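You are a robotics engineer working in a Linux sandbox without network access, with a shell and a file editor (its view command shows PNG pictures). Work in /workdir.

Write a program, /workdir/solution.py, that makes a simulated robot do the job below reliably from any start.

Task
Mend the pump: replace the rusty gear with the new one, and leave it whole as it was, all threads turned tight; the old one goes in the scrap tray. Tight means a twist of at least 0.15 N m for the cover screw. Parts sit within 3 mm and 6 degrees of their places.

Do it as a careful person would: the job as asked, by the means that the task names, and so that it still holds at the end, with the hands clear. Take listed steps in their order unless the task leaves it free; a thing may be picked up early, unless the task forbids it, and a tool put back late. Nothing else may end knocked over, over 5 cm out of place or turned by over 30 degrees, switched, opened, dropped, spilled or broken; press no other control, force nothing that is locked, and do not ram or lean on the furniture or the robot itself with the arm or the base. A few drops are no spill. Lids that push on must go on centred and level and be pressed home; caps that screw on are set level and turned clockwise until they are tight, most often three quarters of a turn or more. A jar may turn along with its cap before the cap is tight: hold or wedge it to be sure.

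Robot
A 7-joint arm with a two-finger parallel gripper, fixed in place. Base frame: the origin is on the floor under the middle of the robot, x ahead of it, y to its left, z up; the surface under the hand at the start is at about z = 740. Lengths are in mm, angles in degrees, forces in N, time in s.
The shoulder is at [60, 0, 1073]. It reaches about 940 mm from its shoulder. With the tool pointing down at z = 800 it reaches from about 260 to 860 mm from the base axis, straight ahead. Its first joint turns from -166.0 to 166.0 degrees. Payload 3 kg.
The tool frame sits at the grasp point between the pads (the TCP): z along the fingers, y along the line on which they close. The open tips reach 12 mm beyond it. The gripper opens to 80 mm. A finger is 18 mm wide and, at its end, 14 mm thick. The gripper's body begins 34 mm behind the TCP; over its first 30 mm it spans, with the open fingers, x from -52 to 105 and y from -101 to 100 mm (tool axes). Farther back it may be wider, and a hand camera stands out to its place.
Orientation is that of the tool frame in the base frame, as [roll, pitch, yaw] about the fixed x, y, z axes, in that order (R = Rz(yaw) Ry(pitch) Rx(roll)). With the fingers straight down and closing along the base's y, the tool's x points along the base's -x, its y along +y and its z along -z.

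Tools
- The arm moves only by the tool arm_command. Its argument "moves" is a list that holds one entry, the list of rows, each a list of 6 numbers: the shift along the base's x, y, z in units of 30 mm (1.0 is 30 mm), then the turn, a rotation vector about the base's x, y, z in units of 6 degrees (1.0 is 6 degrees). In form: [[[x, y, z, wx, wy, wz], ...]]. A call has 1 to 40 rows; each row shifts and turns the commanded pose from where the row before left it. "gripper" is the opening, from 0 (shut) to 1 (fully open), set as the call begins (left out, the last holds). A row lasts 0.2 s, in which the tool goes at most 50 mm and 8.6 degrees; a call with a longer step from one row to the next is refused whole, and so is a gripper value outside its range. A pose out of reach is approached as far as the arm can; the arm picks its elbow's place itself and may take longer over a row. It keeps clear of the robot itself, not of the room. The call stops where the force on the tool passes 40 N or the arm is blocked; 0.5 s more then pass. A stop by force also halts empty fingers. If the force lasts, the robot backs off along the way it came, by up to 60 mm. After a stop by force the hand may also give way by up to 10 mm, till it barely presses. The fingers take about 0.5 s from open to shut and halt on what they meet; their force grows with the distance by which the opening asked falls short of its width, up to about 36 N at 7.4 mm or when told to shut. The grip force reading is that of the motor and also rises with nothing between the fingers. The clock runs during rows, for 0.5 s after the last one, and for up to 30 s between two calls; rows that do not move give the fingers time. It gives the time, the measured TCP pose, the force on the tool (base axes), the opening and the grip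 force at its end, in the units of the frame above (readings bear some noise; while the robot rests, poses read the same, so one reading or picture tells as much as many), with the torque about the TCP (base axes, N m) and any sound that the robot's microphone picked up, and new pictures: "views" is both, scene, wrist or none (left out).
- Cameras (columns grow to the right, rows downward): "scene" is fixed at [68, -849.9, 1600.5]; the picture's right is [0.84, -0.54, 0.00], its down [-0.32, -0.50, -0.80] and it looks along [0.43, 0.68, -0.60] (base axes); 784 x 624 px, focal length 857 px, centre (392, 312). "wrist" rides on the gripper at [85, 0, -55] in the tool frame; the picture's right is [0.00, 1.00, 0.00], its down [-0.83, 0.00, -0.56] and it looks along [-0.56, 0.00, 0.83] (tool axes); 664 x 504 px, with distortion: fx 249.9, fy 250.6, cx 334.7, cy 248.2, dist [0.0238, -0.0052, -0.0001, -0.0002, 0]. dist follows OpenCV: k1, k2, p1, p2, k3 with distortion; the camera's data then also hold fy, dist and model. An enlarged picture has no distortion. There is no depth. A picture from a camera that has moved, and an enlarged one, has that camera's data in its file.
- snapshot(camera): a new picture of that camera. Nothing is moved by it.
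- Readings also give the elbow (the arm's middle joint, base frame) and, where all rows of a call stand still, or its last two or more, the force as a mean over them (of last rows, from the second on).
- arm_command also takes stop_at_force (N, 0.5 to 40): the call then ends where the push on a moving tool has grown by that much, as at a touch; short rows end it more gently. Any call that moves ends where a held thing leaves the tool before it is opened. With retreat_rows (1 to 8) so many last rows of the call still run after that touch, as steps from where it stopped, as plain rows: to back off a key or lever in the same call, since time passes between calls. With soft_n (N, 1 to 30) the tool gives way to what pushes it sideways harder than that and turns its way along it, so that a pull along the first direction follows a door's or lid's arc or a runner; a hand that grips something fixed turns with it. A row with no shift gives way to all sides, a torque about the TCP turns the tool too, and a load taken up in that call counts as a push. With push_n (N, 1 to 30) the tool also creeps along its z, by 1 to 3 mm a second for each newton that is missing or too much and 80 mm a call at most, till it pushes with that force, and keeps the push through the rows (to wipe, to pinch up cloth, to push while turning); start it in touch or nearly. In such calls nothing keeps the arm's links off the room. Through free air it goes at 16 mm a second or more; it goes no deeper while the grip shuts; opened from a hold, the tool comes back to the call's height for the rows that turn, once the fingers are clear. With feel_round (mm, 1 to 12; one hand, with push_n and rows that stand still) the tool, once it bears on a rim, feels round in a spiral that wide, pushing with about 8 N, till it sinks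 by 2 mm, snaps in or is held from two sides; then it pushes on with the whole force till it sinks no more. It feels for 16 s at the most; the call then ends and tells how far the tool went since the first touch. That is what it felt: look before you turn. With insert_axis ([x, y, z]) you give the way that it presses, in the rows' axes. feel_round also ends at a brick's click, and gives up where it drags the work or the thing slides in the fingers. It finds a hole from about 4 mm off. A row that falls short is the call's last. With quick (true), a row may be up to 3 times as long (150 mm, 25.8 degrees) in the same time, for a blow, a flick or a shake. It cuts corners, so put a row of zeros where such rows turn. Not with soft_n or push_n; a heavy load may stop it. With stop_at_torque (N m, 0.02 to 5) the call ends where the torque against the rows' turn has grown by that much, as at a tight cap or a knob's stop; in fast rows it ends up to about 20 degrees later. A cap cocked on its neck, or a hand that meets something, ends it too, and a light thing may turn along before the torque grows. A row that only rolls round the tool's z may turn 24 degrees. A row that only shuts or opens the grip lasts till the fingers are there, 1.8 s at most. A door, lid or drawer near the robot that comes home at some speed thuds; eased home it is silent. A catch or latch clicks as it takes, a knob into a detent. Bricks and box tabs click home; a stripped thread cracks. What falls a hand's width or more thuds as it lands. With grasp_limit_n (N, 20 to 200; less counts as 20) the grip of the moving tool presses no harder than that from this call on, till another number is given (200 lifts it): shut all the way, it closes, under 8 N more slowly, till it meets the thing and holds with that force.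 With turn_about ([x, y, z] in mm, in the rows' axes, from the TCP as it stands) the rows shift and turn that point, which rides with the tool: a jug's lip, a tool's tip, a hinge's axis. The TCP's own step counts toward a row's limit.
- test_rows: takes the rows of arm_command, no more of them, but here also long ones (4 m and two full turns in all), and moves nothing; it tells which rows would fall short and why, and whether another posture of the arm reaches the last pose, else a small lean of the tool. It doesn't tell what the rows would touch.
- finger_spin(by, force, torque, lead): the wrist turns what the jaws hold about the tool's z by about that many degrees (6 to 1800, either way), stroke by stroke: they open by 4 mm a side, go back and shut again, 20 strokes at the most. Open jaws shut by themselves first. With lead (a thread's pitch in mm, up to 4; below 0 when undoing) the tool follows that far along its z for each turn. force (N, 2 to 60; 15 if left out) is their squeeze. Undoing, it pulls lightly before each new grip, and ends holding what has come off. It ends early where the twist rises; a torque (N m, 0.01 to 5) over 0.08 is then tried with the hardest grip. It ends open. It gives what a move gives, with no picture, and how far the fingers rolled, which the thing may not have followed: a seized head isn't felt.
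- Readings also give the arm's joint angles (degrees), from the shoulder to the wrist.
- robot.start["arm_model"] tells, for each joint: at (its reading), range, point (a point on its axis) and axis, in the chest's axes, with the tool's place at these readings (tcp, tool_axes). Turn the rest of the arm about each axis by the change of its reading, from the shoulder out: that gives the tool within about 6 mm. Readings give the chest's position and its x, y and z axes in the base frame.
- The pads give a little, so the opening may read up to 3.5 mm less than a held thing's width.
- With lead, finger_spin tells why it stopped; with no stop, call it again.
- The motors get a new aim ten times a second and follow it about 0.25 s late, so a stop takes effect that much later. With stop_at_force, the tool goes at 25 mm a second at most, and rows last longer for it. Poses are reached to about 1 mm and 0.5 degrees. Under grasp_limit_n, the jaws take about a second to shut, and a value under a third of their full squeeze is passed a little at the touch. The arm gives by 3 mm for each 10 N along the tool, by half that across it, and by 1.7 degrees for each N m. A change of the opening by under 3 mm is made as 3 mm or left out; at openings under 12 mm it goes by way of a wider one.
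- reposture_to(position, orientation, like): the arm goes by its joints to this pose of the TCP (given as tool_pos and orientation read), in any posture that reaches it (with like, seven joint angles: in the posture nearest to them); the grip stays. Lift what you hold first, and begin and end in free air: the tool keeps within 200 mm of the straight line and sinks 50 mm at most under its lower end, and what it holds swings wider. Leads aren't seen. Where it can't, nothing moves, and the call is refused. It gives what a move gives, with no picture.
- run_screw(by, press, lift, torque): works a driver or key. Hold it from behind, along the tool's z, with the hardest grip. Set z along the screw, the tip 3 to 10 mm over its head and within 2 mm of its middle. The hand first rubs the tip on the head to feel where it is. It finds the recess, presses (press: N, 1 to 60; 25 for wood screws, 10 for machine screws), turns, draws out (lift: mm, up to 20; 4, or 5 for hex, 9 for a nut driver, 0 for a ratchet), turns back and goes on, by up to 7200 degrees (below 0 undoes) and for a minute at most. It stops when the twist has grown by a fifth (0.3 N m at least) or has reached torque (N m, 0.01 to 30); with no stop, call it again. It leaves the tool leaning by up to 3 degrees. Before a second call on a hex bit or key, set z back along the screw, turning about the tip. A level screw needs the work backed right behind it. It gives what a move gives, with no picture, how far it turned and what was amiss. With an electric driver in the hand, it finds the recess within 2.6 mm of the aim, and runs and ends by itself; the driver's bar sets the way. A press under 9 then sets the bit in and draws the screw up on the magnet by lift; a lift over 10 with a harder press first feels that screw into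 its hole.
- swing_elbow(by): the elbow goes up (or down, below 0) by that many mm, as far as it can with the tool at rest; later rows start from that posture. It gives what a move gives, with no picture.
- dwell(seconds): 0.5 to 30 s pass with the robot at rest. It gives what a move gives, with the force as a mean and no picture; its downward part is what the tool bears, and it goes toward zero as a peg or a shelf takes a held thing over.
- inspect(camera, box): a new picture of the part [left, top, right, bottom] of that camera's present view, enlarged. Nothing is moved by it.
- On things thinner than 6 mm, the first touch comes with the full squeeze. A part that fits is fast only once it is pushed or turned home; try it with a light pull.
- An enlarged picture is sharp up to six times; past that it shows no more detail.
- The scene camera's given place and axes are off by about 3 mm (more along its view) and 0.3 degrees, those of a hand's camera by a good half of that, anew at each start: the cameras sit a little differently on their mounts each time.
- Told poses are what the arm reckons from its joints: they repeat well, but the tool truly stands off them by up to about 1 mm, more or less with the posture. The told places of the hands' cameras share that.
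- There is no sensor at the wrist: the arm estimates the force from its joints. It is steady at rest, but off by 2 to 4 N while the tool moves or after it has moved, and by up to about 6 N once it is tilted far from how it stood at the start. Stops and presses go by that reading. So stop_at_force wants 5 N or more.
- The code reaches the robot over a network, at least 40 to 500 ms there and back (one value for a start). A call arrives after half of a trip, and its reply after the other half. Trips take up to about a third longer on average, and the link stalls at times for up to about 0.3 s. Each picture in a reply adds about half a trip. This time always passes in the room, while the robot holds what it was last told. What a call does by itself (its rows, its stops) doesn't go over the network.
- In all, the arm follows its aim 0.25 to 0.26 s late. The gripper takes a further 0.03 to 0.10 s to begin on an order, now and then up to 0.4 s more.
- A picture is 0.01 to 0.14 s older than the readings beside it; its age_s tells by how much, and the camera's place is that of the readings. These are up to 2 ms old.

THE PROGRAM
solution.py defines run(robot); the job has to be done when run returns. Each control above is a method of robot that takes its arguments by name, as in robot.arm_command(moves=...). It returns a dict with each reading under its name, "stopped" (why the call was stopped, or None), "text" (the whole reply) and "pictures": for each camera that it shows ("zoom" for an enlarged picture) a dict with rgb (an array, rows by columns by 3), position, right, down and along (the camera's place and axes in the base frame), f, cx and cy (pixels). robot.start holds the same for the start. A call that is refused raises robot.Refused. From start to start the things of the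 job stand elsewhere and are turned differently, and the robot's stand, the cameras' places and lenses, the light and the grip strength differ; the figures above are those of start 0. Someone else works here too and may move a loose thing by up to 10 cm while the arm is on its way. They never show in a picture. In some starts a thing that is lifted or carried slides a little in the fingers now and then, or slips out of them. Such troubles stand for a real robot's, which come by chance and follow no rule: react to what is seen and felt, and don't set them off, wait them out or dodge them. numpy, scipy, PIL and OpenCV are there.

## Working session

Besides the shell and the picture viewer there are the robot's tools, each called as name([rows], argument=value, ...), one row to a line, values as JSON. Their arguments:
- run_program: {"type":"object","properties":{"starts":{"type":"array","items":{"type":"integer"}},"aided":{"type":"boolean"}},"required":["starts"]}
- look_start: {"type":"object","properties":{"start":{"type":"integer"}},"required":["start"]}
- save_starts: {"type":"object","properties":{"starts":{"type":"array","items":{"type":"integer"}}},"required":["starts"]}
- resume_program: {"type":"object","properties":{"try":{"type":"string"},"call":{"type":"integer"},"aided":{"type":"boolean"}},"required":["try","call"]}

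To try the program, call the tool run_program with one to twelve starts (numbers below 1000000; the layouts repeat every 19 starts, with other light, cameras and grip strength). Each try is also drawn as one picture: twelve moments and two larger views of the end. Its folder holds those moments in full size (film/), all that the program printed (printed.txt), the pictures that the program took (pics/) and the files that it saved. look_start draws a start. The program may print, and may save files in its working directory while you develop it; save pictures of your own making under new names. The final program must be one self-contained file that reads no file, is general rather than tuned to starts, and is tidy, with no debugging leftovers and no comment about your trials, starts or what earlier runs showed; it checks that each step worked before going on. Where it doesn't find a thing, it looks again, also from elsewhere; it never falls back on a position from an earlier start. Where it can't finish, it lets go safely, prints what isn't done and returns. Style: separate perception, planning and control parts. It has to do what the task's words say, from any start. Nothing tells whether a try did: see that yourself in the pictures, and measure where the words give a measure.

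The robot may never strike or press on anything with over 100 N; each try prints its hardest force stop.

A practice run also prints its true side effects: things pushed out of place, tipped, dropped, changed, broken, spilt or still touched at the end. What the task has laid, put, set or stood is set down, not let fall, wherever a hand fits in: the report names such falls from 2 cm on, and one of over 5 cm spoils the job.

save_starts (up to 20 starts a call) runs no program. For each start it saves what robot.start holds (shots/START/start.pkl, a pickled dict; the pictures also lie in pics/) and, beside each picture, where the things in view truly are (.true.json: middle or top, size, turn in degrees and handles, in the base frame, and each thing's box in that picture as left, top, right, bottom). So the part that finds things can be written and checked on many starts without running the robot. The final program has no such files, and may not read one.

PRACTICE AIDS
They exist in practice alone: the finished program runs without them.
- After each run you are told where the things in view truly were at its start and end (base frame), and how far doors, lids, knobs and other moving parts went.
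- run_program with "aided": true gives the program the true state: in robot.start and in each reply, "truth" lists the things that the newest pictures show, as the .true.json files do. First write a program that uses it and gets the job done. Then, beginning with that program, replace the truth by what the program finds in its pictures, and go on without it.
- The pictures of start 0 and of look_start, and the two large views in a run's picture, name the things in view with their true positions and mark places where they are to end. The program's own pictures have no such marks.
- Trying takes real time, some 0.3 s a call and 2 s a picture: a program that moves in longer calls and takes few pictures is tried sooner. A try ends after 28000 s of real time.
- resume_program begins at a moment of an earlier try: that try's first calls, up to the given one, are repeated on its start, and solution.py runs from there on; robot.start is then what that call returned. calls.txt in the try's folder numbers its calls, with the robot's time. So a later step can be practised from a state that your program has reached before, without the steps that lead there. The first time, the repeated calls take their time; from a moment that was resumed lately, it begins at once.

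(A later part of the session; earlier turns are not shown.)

```bash
cd /workdir; cat src/e_job.py
```

```text
# ======================================================================================
# The job
# ======================================================================================

class Scout:
    """Finds things: first where they were last, then in wider and wider looks round."""

    SURE, LIKELY = 0.45, 0.3    # scores of sightings

    def __init__(self, hand):
        self.hand, self.arm, self.eyes = hand, hand.arm, hand.eyes
        self.pump, self.level = None, TABLE_Z

    def spot_pump(self):
        """The pump's rough pose, from the fixed camera or else from the hand's, held high."""
        shape = closed_pump_shape(spacing=3.0)
        for direction in (None, 0.0, 45.0, 90.0, -45.0):
            views = [self.eyes.wide("scene")]
            if direction is not None:
                self.arm.move(hand_pose(SHOULDER + turn(Z * direction) @ (480, 0, -20), direction), 30.0)
                views = [self.eyes.wide("scene"), self.eyes.wide()]
            seen = best(rank_by_plug(Survey(views, SHOULDER, 900, TABLE_Z), shape, TABLE_Z + BODY_HEIGHT))
            if seen.score > self.SURE:
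                return seen.pose
        raise Missing("the pump is not to be seen")

    def circle_pump(self, pump, height):
        """Wide and close views from all round, the hand turning at a height over the pump."""
        wide, close = [], []
        for tool in plan_panorama(pump(Z * height), self.arm.tool):
            over = Pose((*tool.t[:2], max(self.arm.tool.t[2], tool.t[2])), tool.R)
            self.arm.follow(np.array([stance(self.arm.tool), stance(over), stance(tool)]), 30.0)
            wide.append(self.eyes.wide())
            close.append(self.eyes.close(pump(Z * 10), 62.0))
        return wide, close

    def touch_cover(self, pump):
        """The pump at the height at which the shut fingertips meet its cover."""
        place = pump((0, -24, COVER_HEIGHT + FINGERTIP))
        tool = min((hand_pose(place, pump.yaw + yaw) for yaw in (0, 180)), key=strain)
        self.arm.move(tool.nudged(Z * 50), opening=0.0)
        self.arm.feel_to(tool.nudged(Z * 6))
        self.arm.push_down(8.0, rows=15)
        error = self.arm.tool.t[2] - place[2] - 0.3
        self.arm.move(tool.nudged(Z * 50))
        self.arm.grip(Arm.FULL_OPENING)
        return pump.nudged(Z * error)

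    def take_stock(self):
        """Measures the pump and the cameras' errors, and maps the bench."""
        rough = self.spot_pump()
        scene = self.eyes.wide("scene")
        wide, close = self.circle_pump(rough, 110.0)
        seen, _ = fit_pump(close, rough)
        if seen.score < self.SURE:
            raise Setback("the pump is not where it seemed to be")
        pump = self.touch_cover(levelled(seen.pose, self.arm.tool.t))
        seen, mount = fit_pump(close + self.circle_pump(pump, 72.0)[1], pump)
        self.pump = levelled(seen.pose, self.arm.tool.t)
        self.level = self.pump.t[2] - BODY_HEIGHT
        self.eyes.mounts = {"wrist": mount, "scene": Pose((self.pump.t - rough.t) @ scene.camera.R)}
        for view, camera in zip(wide + [scene], ["wrist"] * len(wide) + ["scene"]):
            view.camera = view.camera * self.eyes.mounts[camera]

        survey = Survey(wide + [scene], self.pump.t, 460, self.level)
        terrain = self.hand.terrain = Terrain(survey)
        terrain.explain(self.pump(BULKS[PUMP]), 28.0)
        for name in (PUMP, COVER):
            self.hand.note(name, self.pump)
        self.hand.note(OLD_GEAR, self.idler_seat())
        terrain.explain(self.find_tray(survey)(TRAY_SHAPE.bulk()), 16.0)
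        terrain.explain(self.find_gear(NEW_GEAR, survey)(BULKS[NEW_GEAR]), 12.0)
        return True

    def idler_seat(self, phase=0.0):
        return self.pump * Pose((*IDLER, -GEAR_FACE), turn(Z * phase))

    def look_closely(self, place, radius, height=95.0):
        views = []
        for tool in plan_viewpoints(self.hand.terrain, place, self.arm.tool, 3, height):
            self.hand.fly(tool, Arm.FULL_OPENING)
            views.append(self.eyes.close(place, radius))
        return views

    def surveys(self, name, first=None):
        """Ever further looks round for a thing."""
        if first:
            yield first
        last = [self.hand.places[name].t] if name in self.hand.places else []
        for place in last + list(self.pump([(0, 0, 0), (0, -220, 0), (0, 200, 0)])):
            views = []
            for tool in plan_panorama(np.r_[place[:2], self.level + 170], self.arm.tool):
                self.hand.fly(tool, None if self.hand.load else Arm.FULL_OPENING)
                views.append(self.eyes.wide())
            yield Survey(views + [self.eyes.wide("scene")], place, 420, self.level)

    def find_tray(self, first):
        for survey in self.surveys(TRAY, first):
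            seen = find_tray(survey)
            if seen.score > self.SURE:
                self.hand.note(TRAY, seen.pose)
                return seen.pose
        raise Missing("the scrap tray is not to be seen")

    def glance(self):
        return Survey([self.eyes.wide()], self.arm.tool.t, 300, self.level)

    def cover_leads(self):
        yield self.hand.places[COVER]
        shape = cover_shape(SCREW_TRAVEL, 3.0)
        for survey in self.surveys(COVER):
            found = [seen for z in (self.level, self.level + 25, self.pump.t[2]) for seen in rank_by_plug(survey, shape, z)]
            yield from (seen.pose for seen in sorted(found, key=lambda seen: -seen.score)[:2] if seen.score > 0.2)

    def find_cover(self):
        """The cover's pose and the views that show it."""
        for guess in self.cover_leads():
            views = self.look_closely(guess(Z * COVER_HEIGHT), 72.0, 75.0)
            seen = fit_cover(views, guess)
            if seen.score > self.SURE:
                self.hand.note(COVER, seen.pose)
                return seen.pose, views
        raise Missing("the cover is not to be seen")

    def gear_leads(self, name, first):
        """Places where a gear may be, the likeliest first."""
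        places, seat = self.hand.places, self.idler_seat().t
        if name in places:
            yield places[name].t
            if level_distance(places[name].t, seat) < 50:
                yield seat
        for count, survey in enumerate(self.surveys(name, first)):
            spots = survey.spots("rust" if name == OLD_GEAR else "steel", self.level + 20, 18.0, 0.33)
            yield from [spot for spot in spots if self.hand.terrain.is_open(spot)
                        and level_distance(spot, survey.centre) < 340][:2]
            if count == 1:
                yield seat
                yield from self.pump([(0, y, 0) for y in (-38, 38, -68, 68)])

    def examine(self, place):
        """The gear that shows best in close views of a place, and those views."""
        if np.all(np.abs(self.pump.inverse()(place)[:2]) < (33, 54)):
            place = np.r_[place[:2], self.pump.t[2] + 12]
            views = self.look_closely(place, 55.0, 75.0)
            seen = fit_idler(views, self.pump)
        else:
            place = np.r_[place[:2], self.level + 26]
            views = self.look_closely(place, 55.0, 90.0)
            seen = fit_resting_gear(views, place, self.level)
        return seen if seen.score > self.SURE else best([seen, fit_propped_gear(views, place)]), views

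    def find_gear(self, name, first=None):
        examined = []
        for place in self.gear_leads(name, first):
            if all(level_distance(place, other) > 8 for other in examined):
                examined.append(place)
                seen, views = self.examine(place)
                is_drive_gear = level_distance(seen.pose.t, self.pump((*SHAFT, 0))) < 8
                if seen.score > self.LIKELY and not is_drive_gear and is_rusty(views, seen.pose) == (name == OLD_GEAR):
                    self.hand.note(name, seen.pose)
                    return seen.pose
        raise Missing(f"the {name} is not to be seen")


class Job:
    """The steps of the repair. Each looks first, and returns True once it sees that its work is done."""

    ROUNDS, SEARCHES = 16, 2
    CROSSWISE = (0, 2, 1, 3)
    FREE_TURN = 360.0 * SCREW_TRAVEL / SCREW_PITCH

    def __init__(self, robot):
        self.arm = Arm(robot)
        self.hand = Hand(self.arm, Eyes(robot, self.arm))
        self.scout = Scout(self.hand)
        self.undone, self.tight, self.mesh = [0.0] * len(SCREWS), set(), TOOTH_PITCH / 2

    def run(self):
        steps = [("finding the pump, the tray and the new gear", self.scout.take_stock),
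                 ("taking the cover off", self.take_cover_off),
                 ("putting the rusty gear in the scrap tray", self.scrap_old_gear),
                 ("fitting the new gear", self.fit_new_gear),
                 ("putting the cover on", self.put_cover_on),
                 ("tightening the screws", self.tighten_screws)]
        while steps and self.attend(steps[0][1]):
            steps.pop(0)
        self.arm.move(within_reach(Pose((*self.arm.tool.t[:2], self.scout.level + 260), self.arm.tool.R)))
        print("Not done: " + "; ".join(name for name, _ in steps) if steps else "The pump is mended.")

    def attend(self, step):
        searches = 0
        for _ in range(self.ROUNDS):
            try:
                if step():
                    return True
            except Setback as setback:
                print(f"Setback: {setback}.")
                self.let_go()
                searches += isinstance(setback, Missing)
                if searches == self.SEARCHES:
                    break
        return False

    def let_go(self):
        try:
            if self.hand.load:
                self.hand.park()
                return
        except Setback as setback:
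            print(f"Setback: {setback}.")
        self.hand.release()

    def seated(self, pose, seat):
        return np.linalg.norm(pose.t - seat.t) < 2.5 and pose.tilt < 4

    def turn_screw(self, screw, sense, enough):
        """Turns a screw stroke by stroke, anticlockwise for a sense of 1, until `enough(angle)` holds."""
        arm = self.arm
        place, *yaws = plan_strokes(self.scout.pump, screw)
        start, angle = hand_pose(place, yaws[::sense][0]), sense * (yaws[1] - yaws[0])
        self.hand.fly(start.nudged(Z * 25), SCREW_OPENING)
        self.hand.lower(start)
        turned = 0.0
        for _ in range(int(2.5 * self.FREE_TURN / abs(angle))):
            if arm.roll(angle, Z * SCREW_PITCH * angle / 360, 0.0):
                if abs(arm.gap - 2 * HEAD_RADIUS) > 3.5:
                    raise Setback("the fingers missed a screw's head")
                turned += abs(angle)
                if enough(turned):
                    break
            arm.roll(stance(start)[3] - stance(arm.tool)[3], Z * (place[2] - arm.tool.t[2]), SCREW_OPENING)
            arm.settle(start, 1.3)
        else:
            raise Setback("a screw does not turn as it should")
        arm.grip(SCREW_OPENING)
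        arm.move(arm.tool.nudged(Z * 25), step=12.0)

    def undo_screw(self, screw):
        """Turns a screw until a light pull lifts it; it stays in its hole in the cover."""
        before = self.undone[screw]

        def is_free(angle):
            self.undone[screw] = before + angle
            return self.undone[screw] >= self.FREE_TURN and self.arm.tug(3.0) > 1.5

        self.turn_screw(screw, 1, is_free)

    def take_cover_off(self):
        hand, pump = self.hand, self.scout.pump
        cover, _ = self.scout.find_cover()
        if cover.t[2] < self.scout.level + 15:
            return True
        if self.seated(cover, pump):
            for screw in self.CROSSWISE:
                self.undo_screw(screw)
        hand.take(COVER, cover_grasps(cover), cover_shape(SCREW_TRAVEL))
        gripped = self.arm.tool
        if hand.lift(pump.t[2] + SHAFT_HEIGHT + SCREW_TRAVEL + 5 - cover.t[2]):
            hand.park()
        else:
            print("A screw still holds the cover.")
            self.arm.feel_to(gripped)
            hand.release()
        return False

    def take_gear(self, name, grasps):
        """Takes a gear and lifts it clear of what it stands in or on."""
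        hand, gear = self.hand, self.hand.places[name]
        in_pump = level_distance(gear.t, self.scout.idler_seat().t) < 15
        grasp = hand.take(name, grasps, CROWN if in_pump and gear.tilt < 25 else GEAR)
        if not hand.lift(max(8.0, self.scout.pump.t[2] + GEAR_FOOT + 4 - gear.t[2]) if in_pump else 8.0):
            hand.release()
            raise Setback(f"the {name} is stuck")
        return grasp

    def scrap_old_gear(self):
        hand, scout = self.hand, self.scout
        gear = scout.find_gear(OLD_GEAR)
        if self.seated(gear, scout.idler_seat()):
            self.mesh = gear.yaw - scout.pump.yaw
            self.take_gear(OLD_GEAR, stub_grasps(gear))
        else:
            local = scout.find_tray(scout.glance()).inverse()(gear.t)
            if np.all(np.abs(local[:2]) < np.subtract(TRAY_HALF, 12)) and local[2] < TRAY_FLOOR + GEAR_TOP + 5:
                return True
            self.take_gear(OLD_GEAR, stub_grasps(gear) + teeth_grasps(gear, (0, 15, -15)) + rough_grasps(gear))
        for _ in range(3):
            tray = hand.places[TRAY]
            pose = rested(Pose(tray.t, self.arm.tool.R @ hand.load.grip.R), scout.level + TRAY_FLOOR)
            pose = choose_landing(hand.terrain, hand.load, pose.R, pose.t[None], np.zeros(1), range(0, 360, 30))
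            hand.fly(hand.tool_for(pose).nudged(Z * TRAY_HEIGHT))
            if level_distance(scout.find_tray(scout.glance()).t, tray.t) < 12:
                hand.set_down(pose)
                return False
        raise Setback("the scrap tray does not stay in its place")

    def fit_new_gear(self):
        hand, scout = self.hand, self.scout
        gear, seat = scout.find_gear(NEW_GEAR), scout.idler_seat(self.mesh)
        if self.seated(gear, seat):
            return True
        grasp = self.take_gear(NEW_GEAR, useful_grasps(gear) + rough_grasps(gear))
        if grasp.parked is not None:
            hand.park(grasp.parked, useful_grasps)
        else:
            seat = choose_landing(hand.terrain, hand.load, seat.R, seat.t[None], np.zeros(1), np.arange(0, 360, TOOTH_PITCH))
            hand.insert([seat.nudged(rotation=Z * phase) for phase in (0, 10, -10)], 2 * GEAR_FACE + 2)
        return False

    def put_cover_on(self):
        hand, pump = self.hand, self.scout.pump
        cover, _ = self.scout.find_cover()
        if self.seated(cover, pump) and abs(wrap(cover.yaw - pump.yaw)) < 4:
            return True
        grasps = [grasp._replace(cost=grasp.cost + strain(pump * cover.inverse() * grasp.tool)) for grasp in cover_grasps(cover)]
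        hand.take(COVER, grasps, cover_shape(SCREW_TRAVEL))
        on_pump = level_distance(cover.t, pump.t) < 30
        if hand.lift(max(8.0, pump.t[2] + SHAFT_HEIGHT + 4 - cover.t[2]) if on_pump else 12.0):
            hand.insert([pump] * 3, SHAFT_HEIGHT + 2)
        else:
            hand.release()
        return False

    def tighten_screws(self):
        """Runs each screw down, then turns on until the fingers slip round its head."""
        cover, views = self.scout.find_cover()
        lifts = [head.pose.t[2] - COVER_HEIGHT for head in fit_heads(views, cover)]
        self.tight &= {screw for screw, lift in enumerate(lifts) if lift < 0.8}
        if len(self.tight) == len(SCREWS):
            return True
        for screw in self.CROSSWISE:
            if screw not in self.tight:
                down = lifts[screw] < 0.8
                needed = 500.0 if down else 360.0 * lifts[screw] / SCREW_PITCH
                self.turn_screw(screw, -1, lambda angle: angle >= needed)
                self.tight |= {screw} if down else set()
        return False


def run(robot):
    Job(robot).run()
```

```bash
cd /workdir; cat src/b_perception.py
```

```text
# ======================================================================================
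# Perception
# ======================================================================================

Sighting = namedtuple("Sighting", "pose score")
INDEPENDENT_EDGES = 30    # what one picture's edge points are worth against a prior


class View:
    """A picture with its camera; `clear` marks the pixels that the hand does not hide."""

    def __init__(self, logs, camera, lens, distortion=None, clear=None):
        self.logs, self.camera, self.lens, self.distortion = logs, camera, lens, distortion
        self.clear = np.ones(logs.shape[:2], np.uint8) if clear is None else clear

    @classmethod
    def of(cls, picture, tool, gap, mount=Pose()):
        axes = np.array([picture["right"], picture["down"], picture["along"]], float).T
        camera = Pose(picture["position"], Rotation.from_matrix(axes).as_matrix()) * mount
        lens = np.array([picture["f"], picture.get("fy", picture["f"]), picture["cx"], picture["cy"]], float)
        view = cls(np.log(picture["rgb"].astype(np.float32) + 12), camera, lens, picture.get("dist"))
        for block in hand_blocks(gap):
            points = tool(fill(block, 25.0))
            points = points[view.in_front(points, 4.0) & (camera.inverse()(points)[:, 2] > 20)]
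            if len(points) > 2:
                outline = np.clip(view.project(points, lens_only=True), -4000, 4000).astype(np.int32)
                cv2.fillConvexPoly(view.clear, cv2.convexHull(outline), 0)
        view.clear = cv2.erode(view.clear, np.ones((5, 5), np.uint8))
        return view

    def seen_from(self, frame):
        """The same view with its camera given in another frame."""
        return View(self.logs, frame.inverse() * self.camera, self.lens, self.distortion, self.clear)

    def in_front(self, points, limit=2.0):
        local = self.camera.inverse()(points)
        return np.hypot(local[..., 0], local[..., 1]) < limit * local[..., 2]

    def project(self, points, lens_only=False):
        local = self.camera.inverse()(points)
        flat = local[..., :2] / np.maximum(local[..., 2:], 1e-3)
        if self.distortion is not None and not lens_only:
            k1, k2, p1, p2, k3 = self.distortion
            r2 = np.minimum((flat ** 2).sum(-1, keepdims=True), 4.0)
            skew = 2 * flat * (flat @ (p2, p1))[..., None] + r2 * (p2, p1)
            flat = flat * (1 + r2 * (k1 + r2 * (k2 + r2 * k3))) + skew
        return flat * self.lens[:2] + self.lens[2:]

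    def scale(self, point):
        """Pixels per mm at the point."""
        return self.lens[0] / max(self.camera.inverse()(point)[2], 1.0)

    def lookup(self, image, pixels, outside=0):
        columns, rows = np.moveaxis(np.rint(pixels).astype(int), -1, 0)
        height, width = image.shape[:2]
        values = image[np.clip(rows, 0, height - 1), np.clip(columns, 0, width - 1)]
        values[(rows < 0) | (rows >= height) | (columns < 0) | (columns >= width)] = outside
        return values

    def shows(self, points):
        points = np.atleast_2d(points)
        return self.in_front(points) & (self.lookup(self.clear, self.project(points)) > 0)

    def patch(self, centre, radius, grain):
        """The surroundings of a point, undistorted, with a pixel about `grain` mm wide."""
        local = self.camera.inverse()(centre)
        depth = max(local[2], 20.0)
        focal, half = depth / grain, int(radius / grain * min(np.linalg.norm(local) / depth, 1.6))
        lens = np.r_[focal, focal, half - focal * local[:2] / depth]
        pixels = lattice(*[np.arange(2 * half + 1)] * 2)[:, ::-1]
        rays = self.camera(at_height((pixels - lens[2:]) / focal, 1))
        source = self.project(rays).reshape(2 * half + 1, -1, 2).astype(np.float32)
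        logs = cv2.GaussianBlur(self.logs, (0, 0), max(0.45 * self.lens[0] / focal, 0.3))
        return Patch(cv2.remap(logs, source, None, cv2.INTER_CUBIC, borderMode=cv2.BORDER_REPLICATE),
                     self.camera, lens, clear=cv2.remap(self.clear, source, None, cv2.INTER_NEAREST))


class Patch(View):
    """A cut-out of a view in which the edges of a shape are looked for."""

    FAINT_EDGE = 0.035

    def __init__(self, logs, camera, lens, clear):
        super().__init__(logs, camera, lens, clear=clear)
        red, green, blue = cv2.split(cv2.GaussianBlur(logs, (0, 0), 0.8))
        self.tones = cv2.merge([(red + green + blue) / 3, 1.5 * (red - green), blue - green])
        across, down = (cv2.Scharr(self.tones, -1, *order) / 32 for order in ((1, 0), (0, 1)))
        grain = ((across + 1j * down) ** 2).sum(-1)
        self.grain = grain / (np.abs(grain) + self.FAINT_EDGE ** 2) * (clear > 0)

    def outline(self, shape, pose):
        """The shape's visible edge points: in its own frame, as pixels, and their normals."""
        points, tangents = shape.edges(pose.inverse()(self.camera.t))
        pixels = self.project(pose(points))
        normals = unit(self.project(pose(points + 0.1 * tangents)) - pixels)[:, ::-1] * (1, -1)
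        return points, pixels, normals

    def support(self, shape, pose, places):
        """How well the picture's edges run along the shape's, with its origin at each place."""
        _, pixels, normals = self.outline(shape, pose)
        shifts = self.project(places) - self.project(pose.t)
        size = len(self.grain) - 1
        columns, rows = np.moveaxis(np.clip(np.rint(pixels + shifts[:, None]), 0, size).astype(np.int32), -1, 0)
        expected = (normals @ (1, -1j)) ** 2
        expected -= expected.mean()  # plain stripes must not pass for a shape
        return (self.grain[rows, columns] @ expected.astype(np.complex64)).real / len(pixels)

    def match(self, shape, pose, reach):
        """Pairs edge points with the picture's edges within reach: points, normals, offsets, weights."""
        points, pixels, normals = self.outline(shape, pose)
        reach = max(reach * self.scale(pose.t), 1.5)
        steps = np.arange(-np.ceil(reach) - 1.5, np.ceil(reach) + 2)
        line = (pixels[:, None] + steps[:, None] * normals[:, None]).astype(np.float32)
        tones = cv2.remap(self.tones, line, None, cv2.INTER_LINEAR, borderMode=cv2.BORDER_REPLICATE)
        slope = np.linalg.norm(np.diff(tones, axis=1), axis=-1)
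        before, here, after = slope[:, :-2], slope[:, 1:-1], slope[:, 2:]
        offsets = steps[1:-2] + 0.5 + 0.5 * (after - before) / np.maximum(2 * here - before - after, 1e-6)
        merit = here / (here + self.FAINT_EDGE) * (here >= np.maximum(before, after))
        merit = merit * np.exp(-0.5 * (offsets / reach) ** 2)
        pick = np.arange(len(points)), merit.argmax(1)
        weights = merit[pick] * self.lookup(self.clear, pixels)
        good = weights > 0.2
        return points[good], normals[good], ((pixels * normals).sum(1) + offsets[pick])[good], weights[good]


def agreement(shape, pose, patches):
    return float(np.mean([patch.support(shape, pose, pose.t[None])[0] for patch in patches]))


def search(shape, patches, candidates, shifts, keep=1):
    """The best supported of the candidate poses, each tried at every shift."""
    found = []
    for pose in candidates:
        scores = np.mean([patch.support(shape, pose, pose.t + shifts) for patch in patches], 0)
        found.append(Sighting(pose.nudged(shifts[scores.argmax()]), float(scores.max())))
    return sorted(found, key=lambda sighting: -sighting.score)[:keep]


def refine(shape, start, patches, freedom, reaches=(2.0, 1.2, 0.7, 0.5), mount_freedom=np.zeros(6)):
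    """Fits the pose, and on request the camera's mount, to the edges.

    A freedom gives the expected error of each shift and turn; zero keeps it as it is.
    """
    sigma = np.r_[freedom, mount_freedom].astype(float)
    free, guess = sigma > 0, np.zeros(np.count_nonzero(sigma))
    cameras = [patch.camera for patch in patches]

    def apply(values):
        change = np.zeros(12)
        change[free] = values * sigma[free]
        mount = Pose().nudged(change[6:9], change[9:])
        for patch, camera in zip(patches, cameras):
            patch.camera = camera * mount
        return start.nudged(change[:3], change[3:6]), mount

    def misfit(values):
        pose, _ = apply(values)
        errors = [values]
        for patch, (points, normals, offsets, weights) in zip(patches, matches):
            off = ((patch.project(pose(points)) * normals).sum(1) - offsets) / patch.scale(start.t)
            damped = np.sign(off) * np.sqrt(np.log1p((off / (0.3 * reach)) ** 2))
            errors.append(damped * weights * np.sqrt(INDEPENDENT_EDGES / max(len(points), INDEPENDENT_EDGES)))
        return np.concatenate(errors)

    for reach in reaches:
        matches = [patch.match(shape, apply(guess)[0], reach) for patch in patches]
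        guess = least_squares(misfit, guess, max_nfev=6).x
    pose, mount = apply(guess)
    return Sighting(pose, agreement(shape, pose, patches)), mount


class Colours:
    """Sorts the pixels of a wide view by colour, the green bench serving as the white balance."""

    def __init__(self, view):
        self.view = view
        red, green, blue = cv2.split(cv2.GaussianBlur(view.logs, (0, 0), 1.0))
        chroma = cv2.merge([red - green, blue - green])
        greenish = (chroma[..., 0] < -0.06) & (chroma[..., 1] < -0.03) & (view.clear > 0)
        bench = np.median(chroma[greenish], 0) if greenish.any() else (-0.24, -0.19)
        warm, cool = cv2.split(chroma - np.float32(bench))
        self.bench = self._ramp(np.hypot(warm, cool), 0.13, 0.07)
        self.red = self._ramp(warm, 0.55, 0.9) * self._ramp(cool, -0.1, 0.05)
        self.brass = self._ramp(cool, -0.15, -0.5) * self._ramp(warm, 0.2, 0.35) * self._ramp(warm, 1.0, 0.8)
        self.rust = self._ramp(warm, 0.5, 0.65) * self._ramp(cool, 0.05, -0.1)
        self.steel = self._ramp(cool, 0.04, 0.1) * self._ramp(np.abs(warm - cool + 0.03), 0.15, 0.08)

    @staticmethod
    def _ramp(values, none, full):
        return np.clip((values - none) / (full - none), 0, 1)


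class Survey:
    """Wide views of the bench round a point, laid over one another on a grid."""

    CELL = 4.0

    def __init__(self, views, centre, half, level):
        self.views, self.colours = views, [Colours(view) for view in views]
        self.centre, self.level = centre, level
        steps = spread(half, self.CELL)
        self.grid = (lattice(steps, steps) + centre[:2]).reshape(len(steps), -1, 2)
        green = cv2.erode((self.layer("bench", level) > 0.6).astype(np.uint8), np.ones((7, 7), np.uint8))
        self.on_bench = np.zeros_like(green)
        if green.any():
            cv2.fillConvexPoly(self.on_bench, cv2.convexHull(cv2.findNonZero(green)), 1)

    def layer(self, colour, z):
        return self.share(colour, at_height(self.grid.reshape(-1, 2), z)).reshape(self.grid.shape[:2])

    def share(self, colour, points):
        """The share of a colour at each point; the nearer views count more."""
        total, weight = np.zeros((2, len(points)))
        for colours in self.colours:
            view = colours.view
            shown = view.shows(points) / np.linalg.norm(points - view.camera.t, axis=1) ** 2
            total += shown * view.lookup(getattr(colours, colour), view.project(points))
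            weight += shown
        return total / np.maximum(weight, 1e-12)

    def spots(self, colour, z, radius, least):
        """The places at a height where a colour forms a spot of about that radius, best first."""
        layer, sigma = self.layer(colour, z), radius / self.CELL
        disc = cv2.getStructuringElement(cv2.MORPH_ELLIPSE, (2 * int(1.5 * sigma) + 1,) * 2)
        contrast = ndimage.gaussian_filter(cv2.morphologyEx(layer, cv2.MORPH_TOPHAT, disc), 0.5 * sigma)
        contrast -= ndimage.gaussian_filter(contrast, 1.2 * sigma)
        peaks = (contrast == ndimage.maximum_filter(contrast, int(2 * sigma) + 1)) & (contrast > least)
        peaks &= self.on_bench > 0
        return at_height(self.grid[peaks][np.argsort(-contrast[peaks])], z)

    def patches(self, centre, radius, grain, count=3):
        """Cut-outs round a point from the views that show it largest."""
        shown = [view for view in self.views if view.shows(centre)[0]]
        shown.sort(key=lambda view: -view.scale(centre))
        return [view.patch(centre, radius, grain) for view in shown[:count]]

    def heights(self):
        """How high things may stand on each cell: up to where some view sees the bench through."""
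        cells = self.grid.reshape(-1, 2)
        heights, filled = np.full(len(cells), self.level), np.flatnonzero(self.on_bench)
        bare = [cv2.erode((colours.bench * colours.view.clear > 0.5).astype(np.uint8), np.ones((3, 3), np.uint8),
                          iterations=1 + int(colours.view.lens[0] / 250)) for colours in self.colours]
        for z in self.level + np.arange(3, 270, 5.0):
            for view, mask in zip(self.views, bare):
                points = at_height(cells[filled], z)
                filled = filled[~(view.in_front(points) & (view.lookup(mask, view.project(points)) > 0))]
            heights[filled] = z + 4
        return heights.reshape(self.on_bench.shape)


def level_poses(place, yaws):
    return [Pose(place, turn(Z * yaw)) for yaw in yaws]


def level_shifts(half, step):
    return lattice(spread(half, step), spread(half, step), [0])


def best(sightings):
    return max(sightings, key=lambda sighting: sighting.score, default=Sighting(None, 0.0))


def rank_by_plug(survey, shape, z):
    """Sightings of the cover with its underside at a height, sought round each brass spot."""
    found = []
    for plug in survey.spots("brass", z + COVER_HEIGHT, 8.0, 0.02)[:8]:
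        patches = survey.patches(plug, 115.0, 1.2, 2)
        if patches:
            poses = [pose * Pose((*-IDLER, -COVER_HEIGHT)) for pose in level_poses(plug, np.arange(0, 360, 4))]
            rough = search(shape, patches, poses, level_shifts(5, 1.25))[0]
            found.append(refine(shape, rough.pose, patches, (3, 3, 0, 0, 0, 3), (3.0, 2.0))[0])
    return sorted(found, key=lambda sighting: -sighting.score)


def fit_pump(views, guess):
    """The closed pump and the error of the wrist camera's mount, from close views all round."""
    shape = closed_pump_shape()
    rough = [view.patch(guess(Z * COVER_HEIGHT), 90.0, 0.7) for view in views]
    start = search(shape, rough, [guess], level_shifts(15, 1.0))[0].pose
    fine = [view.patch(start(Z * COVER_HEIGHT), 75.0, 0.25) for view in views]
    return refine(shape, start, fine, (5, 5, 0.1, 0.5, 0.5, 3), (5, 3, 2, 1.2, 0.7, 0.5, 0.5), (1.5,) * 3 + (0.15,) * 3)


def fit_cover(views, guess):
    """The cover near a guess, from close views."""
    rough = [view.patch(guess(Z * COVER_HEIGHT), 90.0, 0.7) for view in views]
    shifts = lattice(spread(9, 1.5), spread(9, 1.5), spread(6, 2.0))
    found = []
    for shape in (cover_shape(0.0), cover_shape(SCREW_TRAVEL)):
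        start = search(shape, rough, [guess.nudged(rotation=Z * yaw) for yaw in spread(9, 3.0)], shifts)[0].pose
        fine = [view.patch(start(Z * COVER_HEIGHT), 70.0, 0.3) for view in views]
        found.append(refine(shape, start, fine, (3, 3, 3, 5, 5, 5), (4, 2.5, 1.5, 1.0, 0.6))[0])
    return best(found)


def fit_heads(views, cover):
    """Each screw head in the cover's frame; the height of its origin is that of its underside."""
    shifts = lattice(spread(1.5, 0.5), spread(1.5, 0.5), np.arange(-1, 9, 0.5))
    heads = []
    for place in at_height(SCREWS, COVER_HEIGHT):
        patches = [view.seen_from(cover).patch(place + Z * 6, 20.0, 0.25) for view in views]
        start = search(HEAD, patches, [Pose(place)], shifts)[0].pose
        heads.append(refine(HEAD, start, patches, (1, 1, 1, 0, 0, 0), (0.8, 0.5))[0])
    return heads


def find_tray(survey):
    """The tray; its score tells how much redder it is than what lies round it."""
    red = survey.layer("red", survey.level + TRAY_HEIGHT) * survey.on_bench
    steps, found = spread(108, survey.CELL), []
    for yaw in range(0, 180, 5):
        beyond = (np.abs(lattice(steps, steps) @ turn(Z * yaw)[:2, :2]) - TRAY_HALF).max(1).reshape(len(steps), -1)
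        inner, outer = (-20 < beyond) & (beyond < 0), (0 < beyond) & (beyond < 15)
        contrast = cv2.filter2D(red, -1, inner / inner.sum() - outer / outer.sum(), borderType=cv2.BORDER_CONSTANT)
        place = survey.grid.reshape(-1, 2)[contrast.argmax()]
        found.append(Sighting(Pose((*place, survey.level), turn(Z * yaw)), contrast.max()))
    tray = best(found)
    patches = survey.patches(tray.pose.t, 120.0, 1.5)
    if not patches:
        return tray
    start = search(TRAY_SHAPE, patches, [tray.pose.nudged(rotation=Z * yaw) for yaw in spread(6, 2.0)], level_shifts(8, 2.0))
    return tray._replace(pose=refine(TRAY_SHAPE, start[0].pose, patches, (4, 4, 0, 0, 0, 3), (4.0, 2.5))[0].pose)


RESTING_TILTS = (0.0, 46.0, 90.0, 126.0, 180.0)


def rested(gear, level):
    """The gear raised or lowered until it touches a level."""
    ends = [at_height(circle(STUB_RADIUS - 1), z) for z in (-GEAR_FOOT, GEAR_TOP)]
    return gear.nudged(Z * (level - gear(np.concatenate(GEAR.corners + ends))[:, 2].min()))


def gear_attitudes(tilts):
    for tilt in tilts:
        count = int(round(24 * np.sin(np.radians(tilt))))
        for heading in np.arange(count) * 360 / count if count else np.arange(4) * TOOTH_PITCH / 4:
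            yield turn(Z * heading) @ turn(Y * tilt) @ turn(Z * TOOTH_PITCH / 2)


def fit_gear(views, poses, shifts):
    """The gear that fits close views best, starting from each pose at each shift."""
    rough = [view.patch(poses[0].t + shifts.mean(0), 75.0, 0.7) for view in views]
    guesses = search(ROUGH_GEAR, rough, poses, shifts, keep=6)
    fine = [view.patch(guesses[0].pose.t, 55.0, 0.3) for view in views]

    def polish(starts):
        return best(refine(GEAR, start.pose, fine, (3, 3, 3, 8, 8, 8), (2.0, 1.5, 1.0, 0.6))[0] for start in starts)

    found = polish(guesses)
    alike = [found.pose * Pose(R=turn(X * end) @ turn(Z * phase)) for end in (0, 180) for phase in range(0, 30, 6)]
    return best([found, polish(search(GEAR, fine, alike, lattice(*[spread(4, 0.8)] * 3), keep=4))])


def fit_resting_gear(views, place, level):
    poses = [rested(Pose(place, R), level) for R in gear_attitudes(RESTING_TILTS)]
    return fit_gear(views, poses, lattice(spread(18, 1.5), spread(18, 1.5), (0, 2, 4)))


def fit_propped_gear(views, place):
    """A gear at any slant, as when it leans on something."""
    poses = [Pose(place, R @ turn(Z * phase)) for R in gear_attitudes(range(0, 91, 15)) for phase in (0, 15)]
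    return fit_gear(views, poses, lattice(*[spread(14, 2.0)] * 3))


def fit_idler(views, pump):
    """A gear that stands in the pump's idler pocket, sunk all the way or not."""
    seat = pump * Pose((*IDLER, -GEAR_FACE))
    patches = [view.patch(seat(Z * 20), 45.0, 0.3) for view in views]
    poses = [seat * Pose(R=turn(Z * phase)) for phase in np.arange(0, TOOTH_PITCH, 3.0)]
    start = search(CROWN, patches, poses, lattice(spread(3, 1.0), spread(3, 1.0), np.arange(-1, 25, 1.0)))[0].pose
    return refine(CROWN, start, patches, (2, 2, 2, 4, 4, 4), (1.5, 1.0, 0.6))[0]


def is_rusty(views, gear):
    core = gear(lattice(*[spread(6, 2.0)] * 3))
    samples = np.concatenate([view.lookup(view.logs, view.project(core)) for view in views])
    return np.median(samples[:, 0] - samples[:, 1]) > 0.3


def fit_held(view, shape, grip):
    """Where a thing sits in the fingers, which let it slide and tip only in the plane of their pads."""
    patches = [view.patch(grip(shape.points.mean(0)), 1.2 * np.ptp(shape.points, axis=0).max(), 0.35)]
    poses = [Pose(R=turn(Y * angle)) * grip for angle in spread(24, 3.0)]
    starts = search(shape, patches, poses, lattice(spread(6, 1.0), [0], spread(10, 1.0)), keep=3)
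    slid = best(refine(shape, start.pose, patches, (2, 0.5, 2, 0.5, 4, 2))[0] for start in starts)
    stayed = refine(shape, grip, patches, (0.7, 0.5, 0.7, 0.5, 1, 1), (1.2, 0.7, 0.5))[0]
    return slid if slid.score > stayed.score + 0.06 else stayed
```

```bash
cd /workdir; cat devhooks.py exp/drop.py rv.py rec.py dev.py edit.py; ls runs | tail -15; du -sh runs; df -h . | tail -1
```

```text
# ---- development hooks (never in the final file) ----
import pickle as _pk, time as _tm, traceback as _tb, builtins as _bi
np.set_printoptions(precision=1, suppress=True, linewidth=200)
_LOG, _REC, _ST = [], [], {"t": 0, "n": 0, "truth": {}, "pump": None}


def _log(*a):
    _LOG.append(f"[{_ST['n']} {_ST['t']:.0f}s] " + " ".join(str(x) for x in a))


def print(*a):
    _log("PRINT", *a)
    if not a[0].startswith("Setback"):
        _bi.print(f"[{_ST['n']}]", *a, sum("PRINT Setback" in l for l in _LOG), "setbacks")


def _p(pose):
    if pose is None:
        return "None"
    f = _ST["pump"].inverse() if _ST["pump"] else Pose()
    q = f * pose
    return f"P{q.t} yaw {q.yaw:.1f} tilt {pose.tilt:.1f}"


def _tr(name):
    x = _ST["truth"].get({"cover": "pump cover", "scrap tray": "pump scrap"}.get(name, name))
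    if not x:
        return ""
    f = _ST["pump"].inverse() if _ST["pump"] else Pose()
    return f" | true@{x['n']} P{f(x.get('centre', x.get('top')))} yaw {x['yaw']} tilt {x.get('tilt')}"


class _Robot:
    def __init__(s, robot):
        s.r, s.Refused, s.start = robot, robot.Refused, robot.start
        s.keep("start", {}, robot.start, True)

    def keep(s, name, kw, r, full=False):
        q = dict(r)
        q["pictures"] = {c: {k: v for k, v in p.items() if k != "rgb" or full} for c, p in (r.get("pictures") or {}).items()}
        _REC.append((name, kw, q))
        _ST["t"] = r.get("time_s", _ST["t"])
        for x in r.get("truth") or []:
            _ST["truth"][x["name"]] = dict(x, n=_ST["n"])

    def __getattr__(s, name):
        def call(**kw):
            r = getattr(s.r, name)(**kw)
            _ST["n"] += 1
            s.keep(name, kw, r)
            if r.get("stopped"):
                _log("  stop:", r["stopped"][:110], "F", r.get("ft_force"), "gap", r.get("finger_gap"))
            return r
        return call


def _wrap(owner, name, say):
    f = owner[name] if isinstance(owner, dict) else getattr(owner, name)

    def g(*a, **k):
        t = _tm.process_time()
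        try:
            r = f(*a, **k)
        except Setback as e:
            _log(name, "-> Setback", e)
            raise
        s = say(r, *a, **k)
        if s is not None:
            _log(name, s, f"({_tm.process_time() - t:.0f}c)" if _tm.process_time() - t > 3 else "")
        return r
    owner.__setitem__(name, g) if isinstance(owner, dict) else setattr(owner, name, g)


def _s(r):
    return f"{r.score:.2f} {_p(r.pose)}"


def _pumpsay(r, *a):
    _ST["pump"] = Pose(r[0].pose.t, turn(Z * r[0].pose.yaw))
    return f"{r[0].score:.2f} {r[0].pose.t} yaw {r[0].pose.yaw:.2f} tilt {r[0].pose.tilt:.2f} mount {r[1].t} {turn_vector(r[1].R) * 10}"


def _stock(r, s):
    _ST["pump"] = s.pump
    return f"{s.pump.t} {s.pump.yaw:.1f}" + _tr("cover")


_G = globals()
_wrap(_G, "fit_pump", _pumpsay)
for _n in ("fit_cover", "fit_resting_gear", "fit_propped_gear", "fit_idler", "find_tray"):
    _wrap(_G, _n, lambda r, *a, **k: _s(r))
_wrap(_G, "fit_heads", lambda r, *a: " ".join(f"{h.pose.t[2] - 20:.1f}/{h.score:.2f}" for h in r))
_wrap(_G, "fit_held", lambda r, v, sh, g: f"{r.score:.2f} moved {r.pose.t - g.t} turned {turn_vector(r.pose.R @ g.R.T)}")
_wrap(_G, "choose_landing", lambda r, t, load, *a: f"{load.name} {_p(r)}")
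_wrap(Scout, "take_stock", _stock)
_wrap(Scout, "find_gear", lambda r, s, name, *a: name + _tr(name))
_wrap(Scout, "find_cover", lambda r, s: _tr("cover"))
_wrap(Hand, "take", lambda g, s, name, *a: f"{name} {_p(Pose(g.tool.t, g.tool.R @ turn(Y * 180)))} width {g.width:.0f} gap {s.arm.gap} cost {g.cost:.1f}")
_wrap(Hand, "lift", lambda r, s, h: f"{r} z {s.arm.tool.t[2]:.1f}")
_wrap(Arm, "push_down", lambda r, s, *a, **k: _p(Pose(s.tool.t, s.tool.R @ turn(Y * 180))))
_wrap(Arm, "tug", lambda r, s, h: f"{r:.1f}")
_wrap(Job, "turn_screw", lambda r, s, screw, sense, e: f"{screw} {sense} undone {s.undone[screw]:.0f}")
for _n in ("take_cover_off", "scrap_old_gear", "fit_new_gear", "put_cover_on", "tighten_screws"):
    _wrap(Job, _n, lambda r, s: f"==== {r}")
_run = run


def run(robot):
    try:
        (_DEV_RUN if "_DEV_RUN" in _G else _run)(_Robot(robot))
    except Exception:
        _log(_tb.format_exc())
        _bi.print(_tb.format_exc()[-600:])
    finally:
        open("log.txt", "w").write("\n".join(_LOG) + "\n")
        _pk.dump(_REC, open("rec.pkl", "wb"))


_PLAN = PLAN_HERE


def _where():
    f = _ST["pump"].inverse()
    out = []
    for x in _REC[-1][2].get("truth") or []:
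        if x["name"] in ("new gear", "rusty gear", "pump cover") or x["name"] == "cover screw" and COVER in _PLAN:
            out.append(f"{x['name'].replace('cover screw', 's')} P{f(x['centre']).round()} t{x['tilt']}")
    return "; ".join(out)


def _DEV_RUN(robot):
    job = Job(robot); arm, hand = job.arm, job.hand
    rng = np.random.default_rng(int(robot.start["pictures"]["scene"]["rgb"].sum()) % 100000 + 1)
    left, state, send = dict(_PLAN), {"load": None, "to_go": 0}, arm.send

    def dropping(rows, opening=None, **options):
        load = hand.load
        if not load or left.get(load.name, (0,))[0] <= 0 or "push_n" in options:
            state["load"] = load and load.name
            return send(rows, opening, **options)
        if state["load"] != load.name:
            state.update(load=load.name, to_go=rng.uniform(8, left[load.name][1]))
        rows = np.array(rows, float)
        way = np.cumsum(np.linalg.norm(rows[:, :3], axis=1))
        if way[-1] < state["to_go"]:
            state["to_go"] -= way[-1]
            return send(rows, opening, **options)
        k = int(np.searchsorted(way, state["to_go"])) + 1
        if not send(rows[:k], opening, **options):
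            return False
        left[load.name] = (left[load.name][0] - 1, left[load.name][1])
        at = arm.tool * load.grip
        send(np.r_[rows[k:k + 1], np.zeros((2, 6))], arm.gap + 8)
        send(np.zeros((6, 6)), 0.0, views="both")
        _log("DROP", load.name, "from", _p(at), "gap", arm.gap, "->", _where())
        state["load"] = None
        return False
    arm.send = dropping

    def check():
        cover, views = job.scout.find_cover()
        fit_heads(views, cover)
        return True
    job.tighten_screws = check
    job.run()
"""Offline access to a dev run: records with their pictures."""
import pickle, glob, numpy as np, cv2, os
from scipy.spatial.transform import Rotation as Rot
class Run:
    def __init__(s, run, S):
        s.S=S; s.R=pickle.load(open(f'/workdir/runs/{run}/rec.pkl','rb'))
        files=sorted([f for f in glob.glob(f'/workdir/runs/{run}/pics/*.png') if not os.path.basename(f).startswith('000')], key=lambda f:int(os.path.basename(f).split('_')[0]))
        s.idx=[i for i,(n,k,r) in enumerate(s.R) if n in('snapshot','inspect')]
        owners=[i for i,(n,k,r) in enumerate(s.R) if i for c in r['pictures']]
        assert len(files)==len(owners),(len(files),len(owners))
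        s.file=dict(zip(owners,files))
        s.log=open(f'/workdir/runs/{run}/log.txt').read().split('\n')
    def cam(s,i): return list(s.R[i][2]['pictures'])[0]
    def pic(s,i):
        p=dict(s.R[i][2]['pictures'][s.cam(i)]); p['rgb']=cv2.imread(s.file[i])[:,:,::-1].copy(); return p
    def reply(s,i):
        while 'tool_pos' not in s.R[i][2]: i-=1
        return s.R[i][2]
    def tool(s,i):
        r=s.reply(i); return s.S['Pose'](r['tool_pos'],Rot.from_euler('xyz',r['orientation'],degrees=True).as_matrix())
    def view(s,i,mount=None): return s.S['View'].of(s.pic(i),s.tool(i),s.reply(i)['finger_gap'],mount or s.S['Pose']())
    def truth(s,name,upto=10**9):
        t=None
        for n,k,r in s.R[:upto+1]:
            for x in r.get('truth') or []:
                if x['name']==name: t=x
        return t
    def marks(s,word): return [int(l[1:].split()[0]) for l in s.log if word in l and l.startswith('[')]
    def pump(s):
        C=np.array([x for x in s.R[0][2]['truth'] if x['name']=='pump cover'][0]['centre']); 
        import re
        l=[l for l in s.log if 'fit_pump' in l][1]; v=[float(x) for x in re.findall(r'-?\d+\.\d*',l.split('fit_pump')[1])]
        S=s.S; s.mount=S['Pose'](v[6:9],S['turn'](np.array(v[9:12])/10))
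        return S['Pose'](v[1:4],S['turn']([0,0,v[4]]))
    def first_survey(s):
        P=s.pump(); w=[j for j in s.idx if j<=15 and s.cam(j)=='wrist'][-4:]; sc=[j for j in s.idx if j<=15 and s.cam(j)=='scene'][-1]
        return s.S['Survey']([s.view(j,s.mount) for j in w]+[s.view(sc)],P.t,460,P.t[2]-50)
    def panoramas(s):
        """(last index, survey) for each later panorama"""
        P=s.pump(); out=[]
        for i in s.idx:
            if i>40 and s.cam(i)=='scene' and all(j in s.idx and s.cam(j)=='wrist' for j in (i-1,i-3,i-5,i-7)):
                out.append(i)
        return out
    def survey_at(s,i):
        P=s.pump(); return s.S['Survey']([s.view(j,s.mount) for j in (i-7,i-5,i-3,i-1)]+[s.view(i)],s.tool(i).t,420,P.t[2]-50)
    def closes(s,i,n=3):
        s.pump(); return [s.view(j,s.mount) for j in [j for j in s.idx if j<=i and s.cam(j)=='zoom'][-n:]]
import pickle,sys,numpy as np
def load(run): return pickle.load(open(f'/workdir/runs/{run}/rec.pkl','rb'))
def show(run,a,b,names=()):
    np.set_printoptions(precision=1,suppress=True,linewidth=220)
    R=load(run)
    for i in range(a,min(b+1,len(R))):
        n,kw,r=R[i]; kw=dict(kw); m=kw.pop('moves',None)
        s=f"{i} {n[:4]} "
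        if m: m=np.array(m[0]); s+=f"{len(m)}r {m.sum(0)*[30,30,30,6,6,6]} { {k:(round(v,2) if isinstance(v,float) else v) for k,v in kw.items() if k!='insert_axis'} } -> {r['tool_pos']} {r['orientation']} F{r['ft_force']} gap {r['finger_gap']} {(r['stopped'] or '')[:50]}"
        for x in r.get('truth') or []:
            if any(k in x['name'] for k in names): s+=f" | {x['centre']} {x['yaw']} t{x['tilt']}"
        print(s)
if __name__=='__main__': show(sys.argv[1],int(sys.argv[2]),int(sys.argv[3]),sys.argv[4:])
import pickle, glob, numpy as np, cv2
def load(path):
    L=pickle.load(open(path,'rb'))
    for e in L:
        e['pic']['rgb']=cv2.imdecode(e['pic'].pop('png'),cv2.IMREAD_COLOR)
    return L
def logs(*runs):
    f=[p for r in runs for p in glob.glob(f'/workdir/runs/{r}_start*/log.pkl')]
    return sorted(f,key=lambda p:int(p.split('start')[-1].split('/')[0]))
def sel(L,tag,cam=None): return [e for e in L if e['tag']==tag and (cam is None or e['cam']==cam)]
def tr(e,name): return [x for x in (e['truth'] or []) if x['name']==name]
def montage(ims,cols,scale=1.0,rot=False,path='/tmp/m.png',labels=None):
    ims=[cv2.resize(i[::-1,::-1] if rot else i,None,fx=scale,fy=scale,interpolation=cv2.INTER_AREA) for i in ims]
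    ims=[cv2.cvtColor(i,cv2.COLOR_GRAY2RGB) if i.ndim==2 else i for i in ims]
    h=max(i.shape[0] for i in ims); w=max(i.shape[1] for i in ims)
    out=np.zeros((h*-(-len(ims)//cols),w*cols,3),np.uint8)
    for k,i in enumerate(ims):
        out[k//cols*h:k//cols*h+i.shape[0],k%cols*w:k%cols*w+i.shape[1]]=i
        if labels: cv2.putText(out,str(labels[k]),(k%cols*w+3,k//cols*h+14),0,0.45,(255,255,0),1)
    cv2.imwrite(path,out[:,:,::-1])
from scipy.spatial.transform import Rotation as Rot
def proj(p,X):
    q=(X-np.array(p['position']))@np.array([p['right'],p['down'],p['along']]).T
    x,y=q[...,0]/q[...,2],q[...,1]/q[...,2]
    if 'dist' in p:
        k1,k2,p1,p2,_=p['dist']; r=x*x+y*y; k=1+k1*r+k2*r*r
        x,y=x*k+2*p1*x*y+p2*(r+2*x*x),y*k+p1*(r+2*y*y)+2*p2*x*y
    return np.stack([p['f']*x+p['cx'],p.get('fy',p['f'])*y+p['cy']],-1)
def ortho(p,c,th,hx,hy,res,grid=10):
    u,v=np.meshgrid(np.arange(-hx,hx,res),np.arange(-hy,hy,res))
    X=np.array(c)+Rot.from_euler('z',th,degrees=True).apply(np.c_[-v.ravel(),-u.ravel(),0*u.ravel()])
    uv=proj(p,X).reshape(*u.shape,2).astype('f')
    im=cv2.remap(p['rgb'],uv[...,0],uv[...,1],cv2.INTER_CUBIC)
    im=(255*(im/255.)**0.7).astype('u1')
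    for g in np.arange(-100,101,grid):
        for h in np.arange(-100,101,grid): cv2.circle(im,(int(round((g+hx)/res)),int(round((h+hy)/res))),1,(255,0,255) if g or h else (0,255,255),-1)
    return im
def build(*parts):
    ns={}
    src=''.join(open(p).read() for p in sorted(glob.glob('/workdir/src/*.py')) if not parts or p.split('/')[-1][0] in parts)
    open('/tmp/built.py','w').write(src)
    exec(compile(src,'/tmp/built.py','exec'),ns); return ns
def tool_of(e,S): return S['Pose'](e['tool_pos'],Rot.from_euler('xyz',e['orientation'],degrees=True).as_matrix())
def view_of(e,S,mount=None): return S['View'].of(e['pic'],tool_of(e,S),e['gap'],mount or S['Pose']())
def true_pump(L,S):
    e=L[0]; C=np.mean([x['centre'] for x in tr(e,'cover screw')],0) if len(tr(e,'cover screw'))==4 else np.array(tr(e,'pump cover')[0]['centre']); C[2]=790
    return S['Pose'](C,S['turn']([0,0,tr(e,'pump cover')[0]['yaw']+90]))
def draw(patch,shape=None,pose=None,s=1,col=(255,0,255)):
    im=np.clip(np.exp(patch.logs)-12,0,255); im=(255*(im/255)**0.75).astype('u1'); im[patch.clear==0]//=2
    im=cv2.resize(im,None,fx=s,fy=s,interpolation=cv2.INTER_CUBIC)
    if shape is not None:
        pts,_=shape.edges(pose.inverse()(patch.camera.t))
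        for u,v in (patch.project(pose(pts))+0.5)*s-0.5: cv2.circle(im,(int(round(u)),int(round(v))),0 if s<2 else 1,col,-1)
    return im
def edit(p,*pairs):
    s=open(p).read()
    for a,b in pairs:
        if isinstance(a,tuple):
            i=s.index(a[0]); j=s.index(a[1],i) if a[1] else len(s); s=s[:i]+b+s[j:]
        else:
            assert s.count(a)==1,(a,s.count(a)); s=s.replace(a,b)
    open(p,'w').write(s)
023_start75
023_start76
023_start77
023_start78
023_start79
024_start70
024_start72
024_start73
024_start74
024_start75
024_start76
024_start77
024_start79
024_start80
024_start81
3.6G	runs
/dev/vda        252G  5.1G   77G   7% /
```

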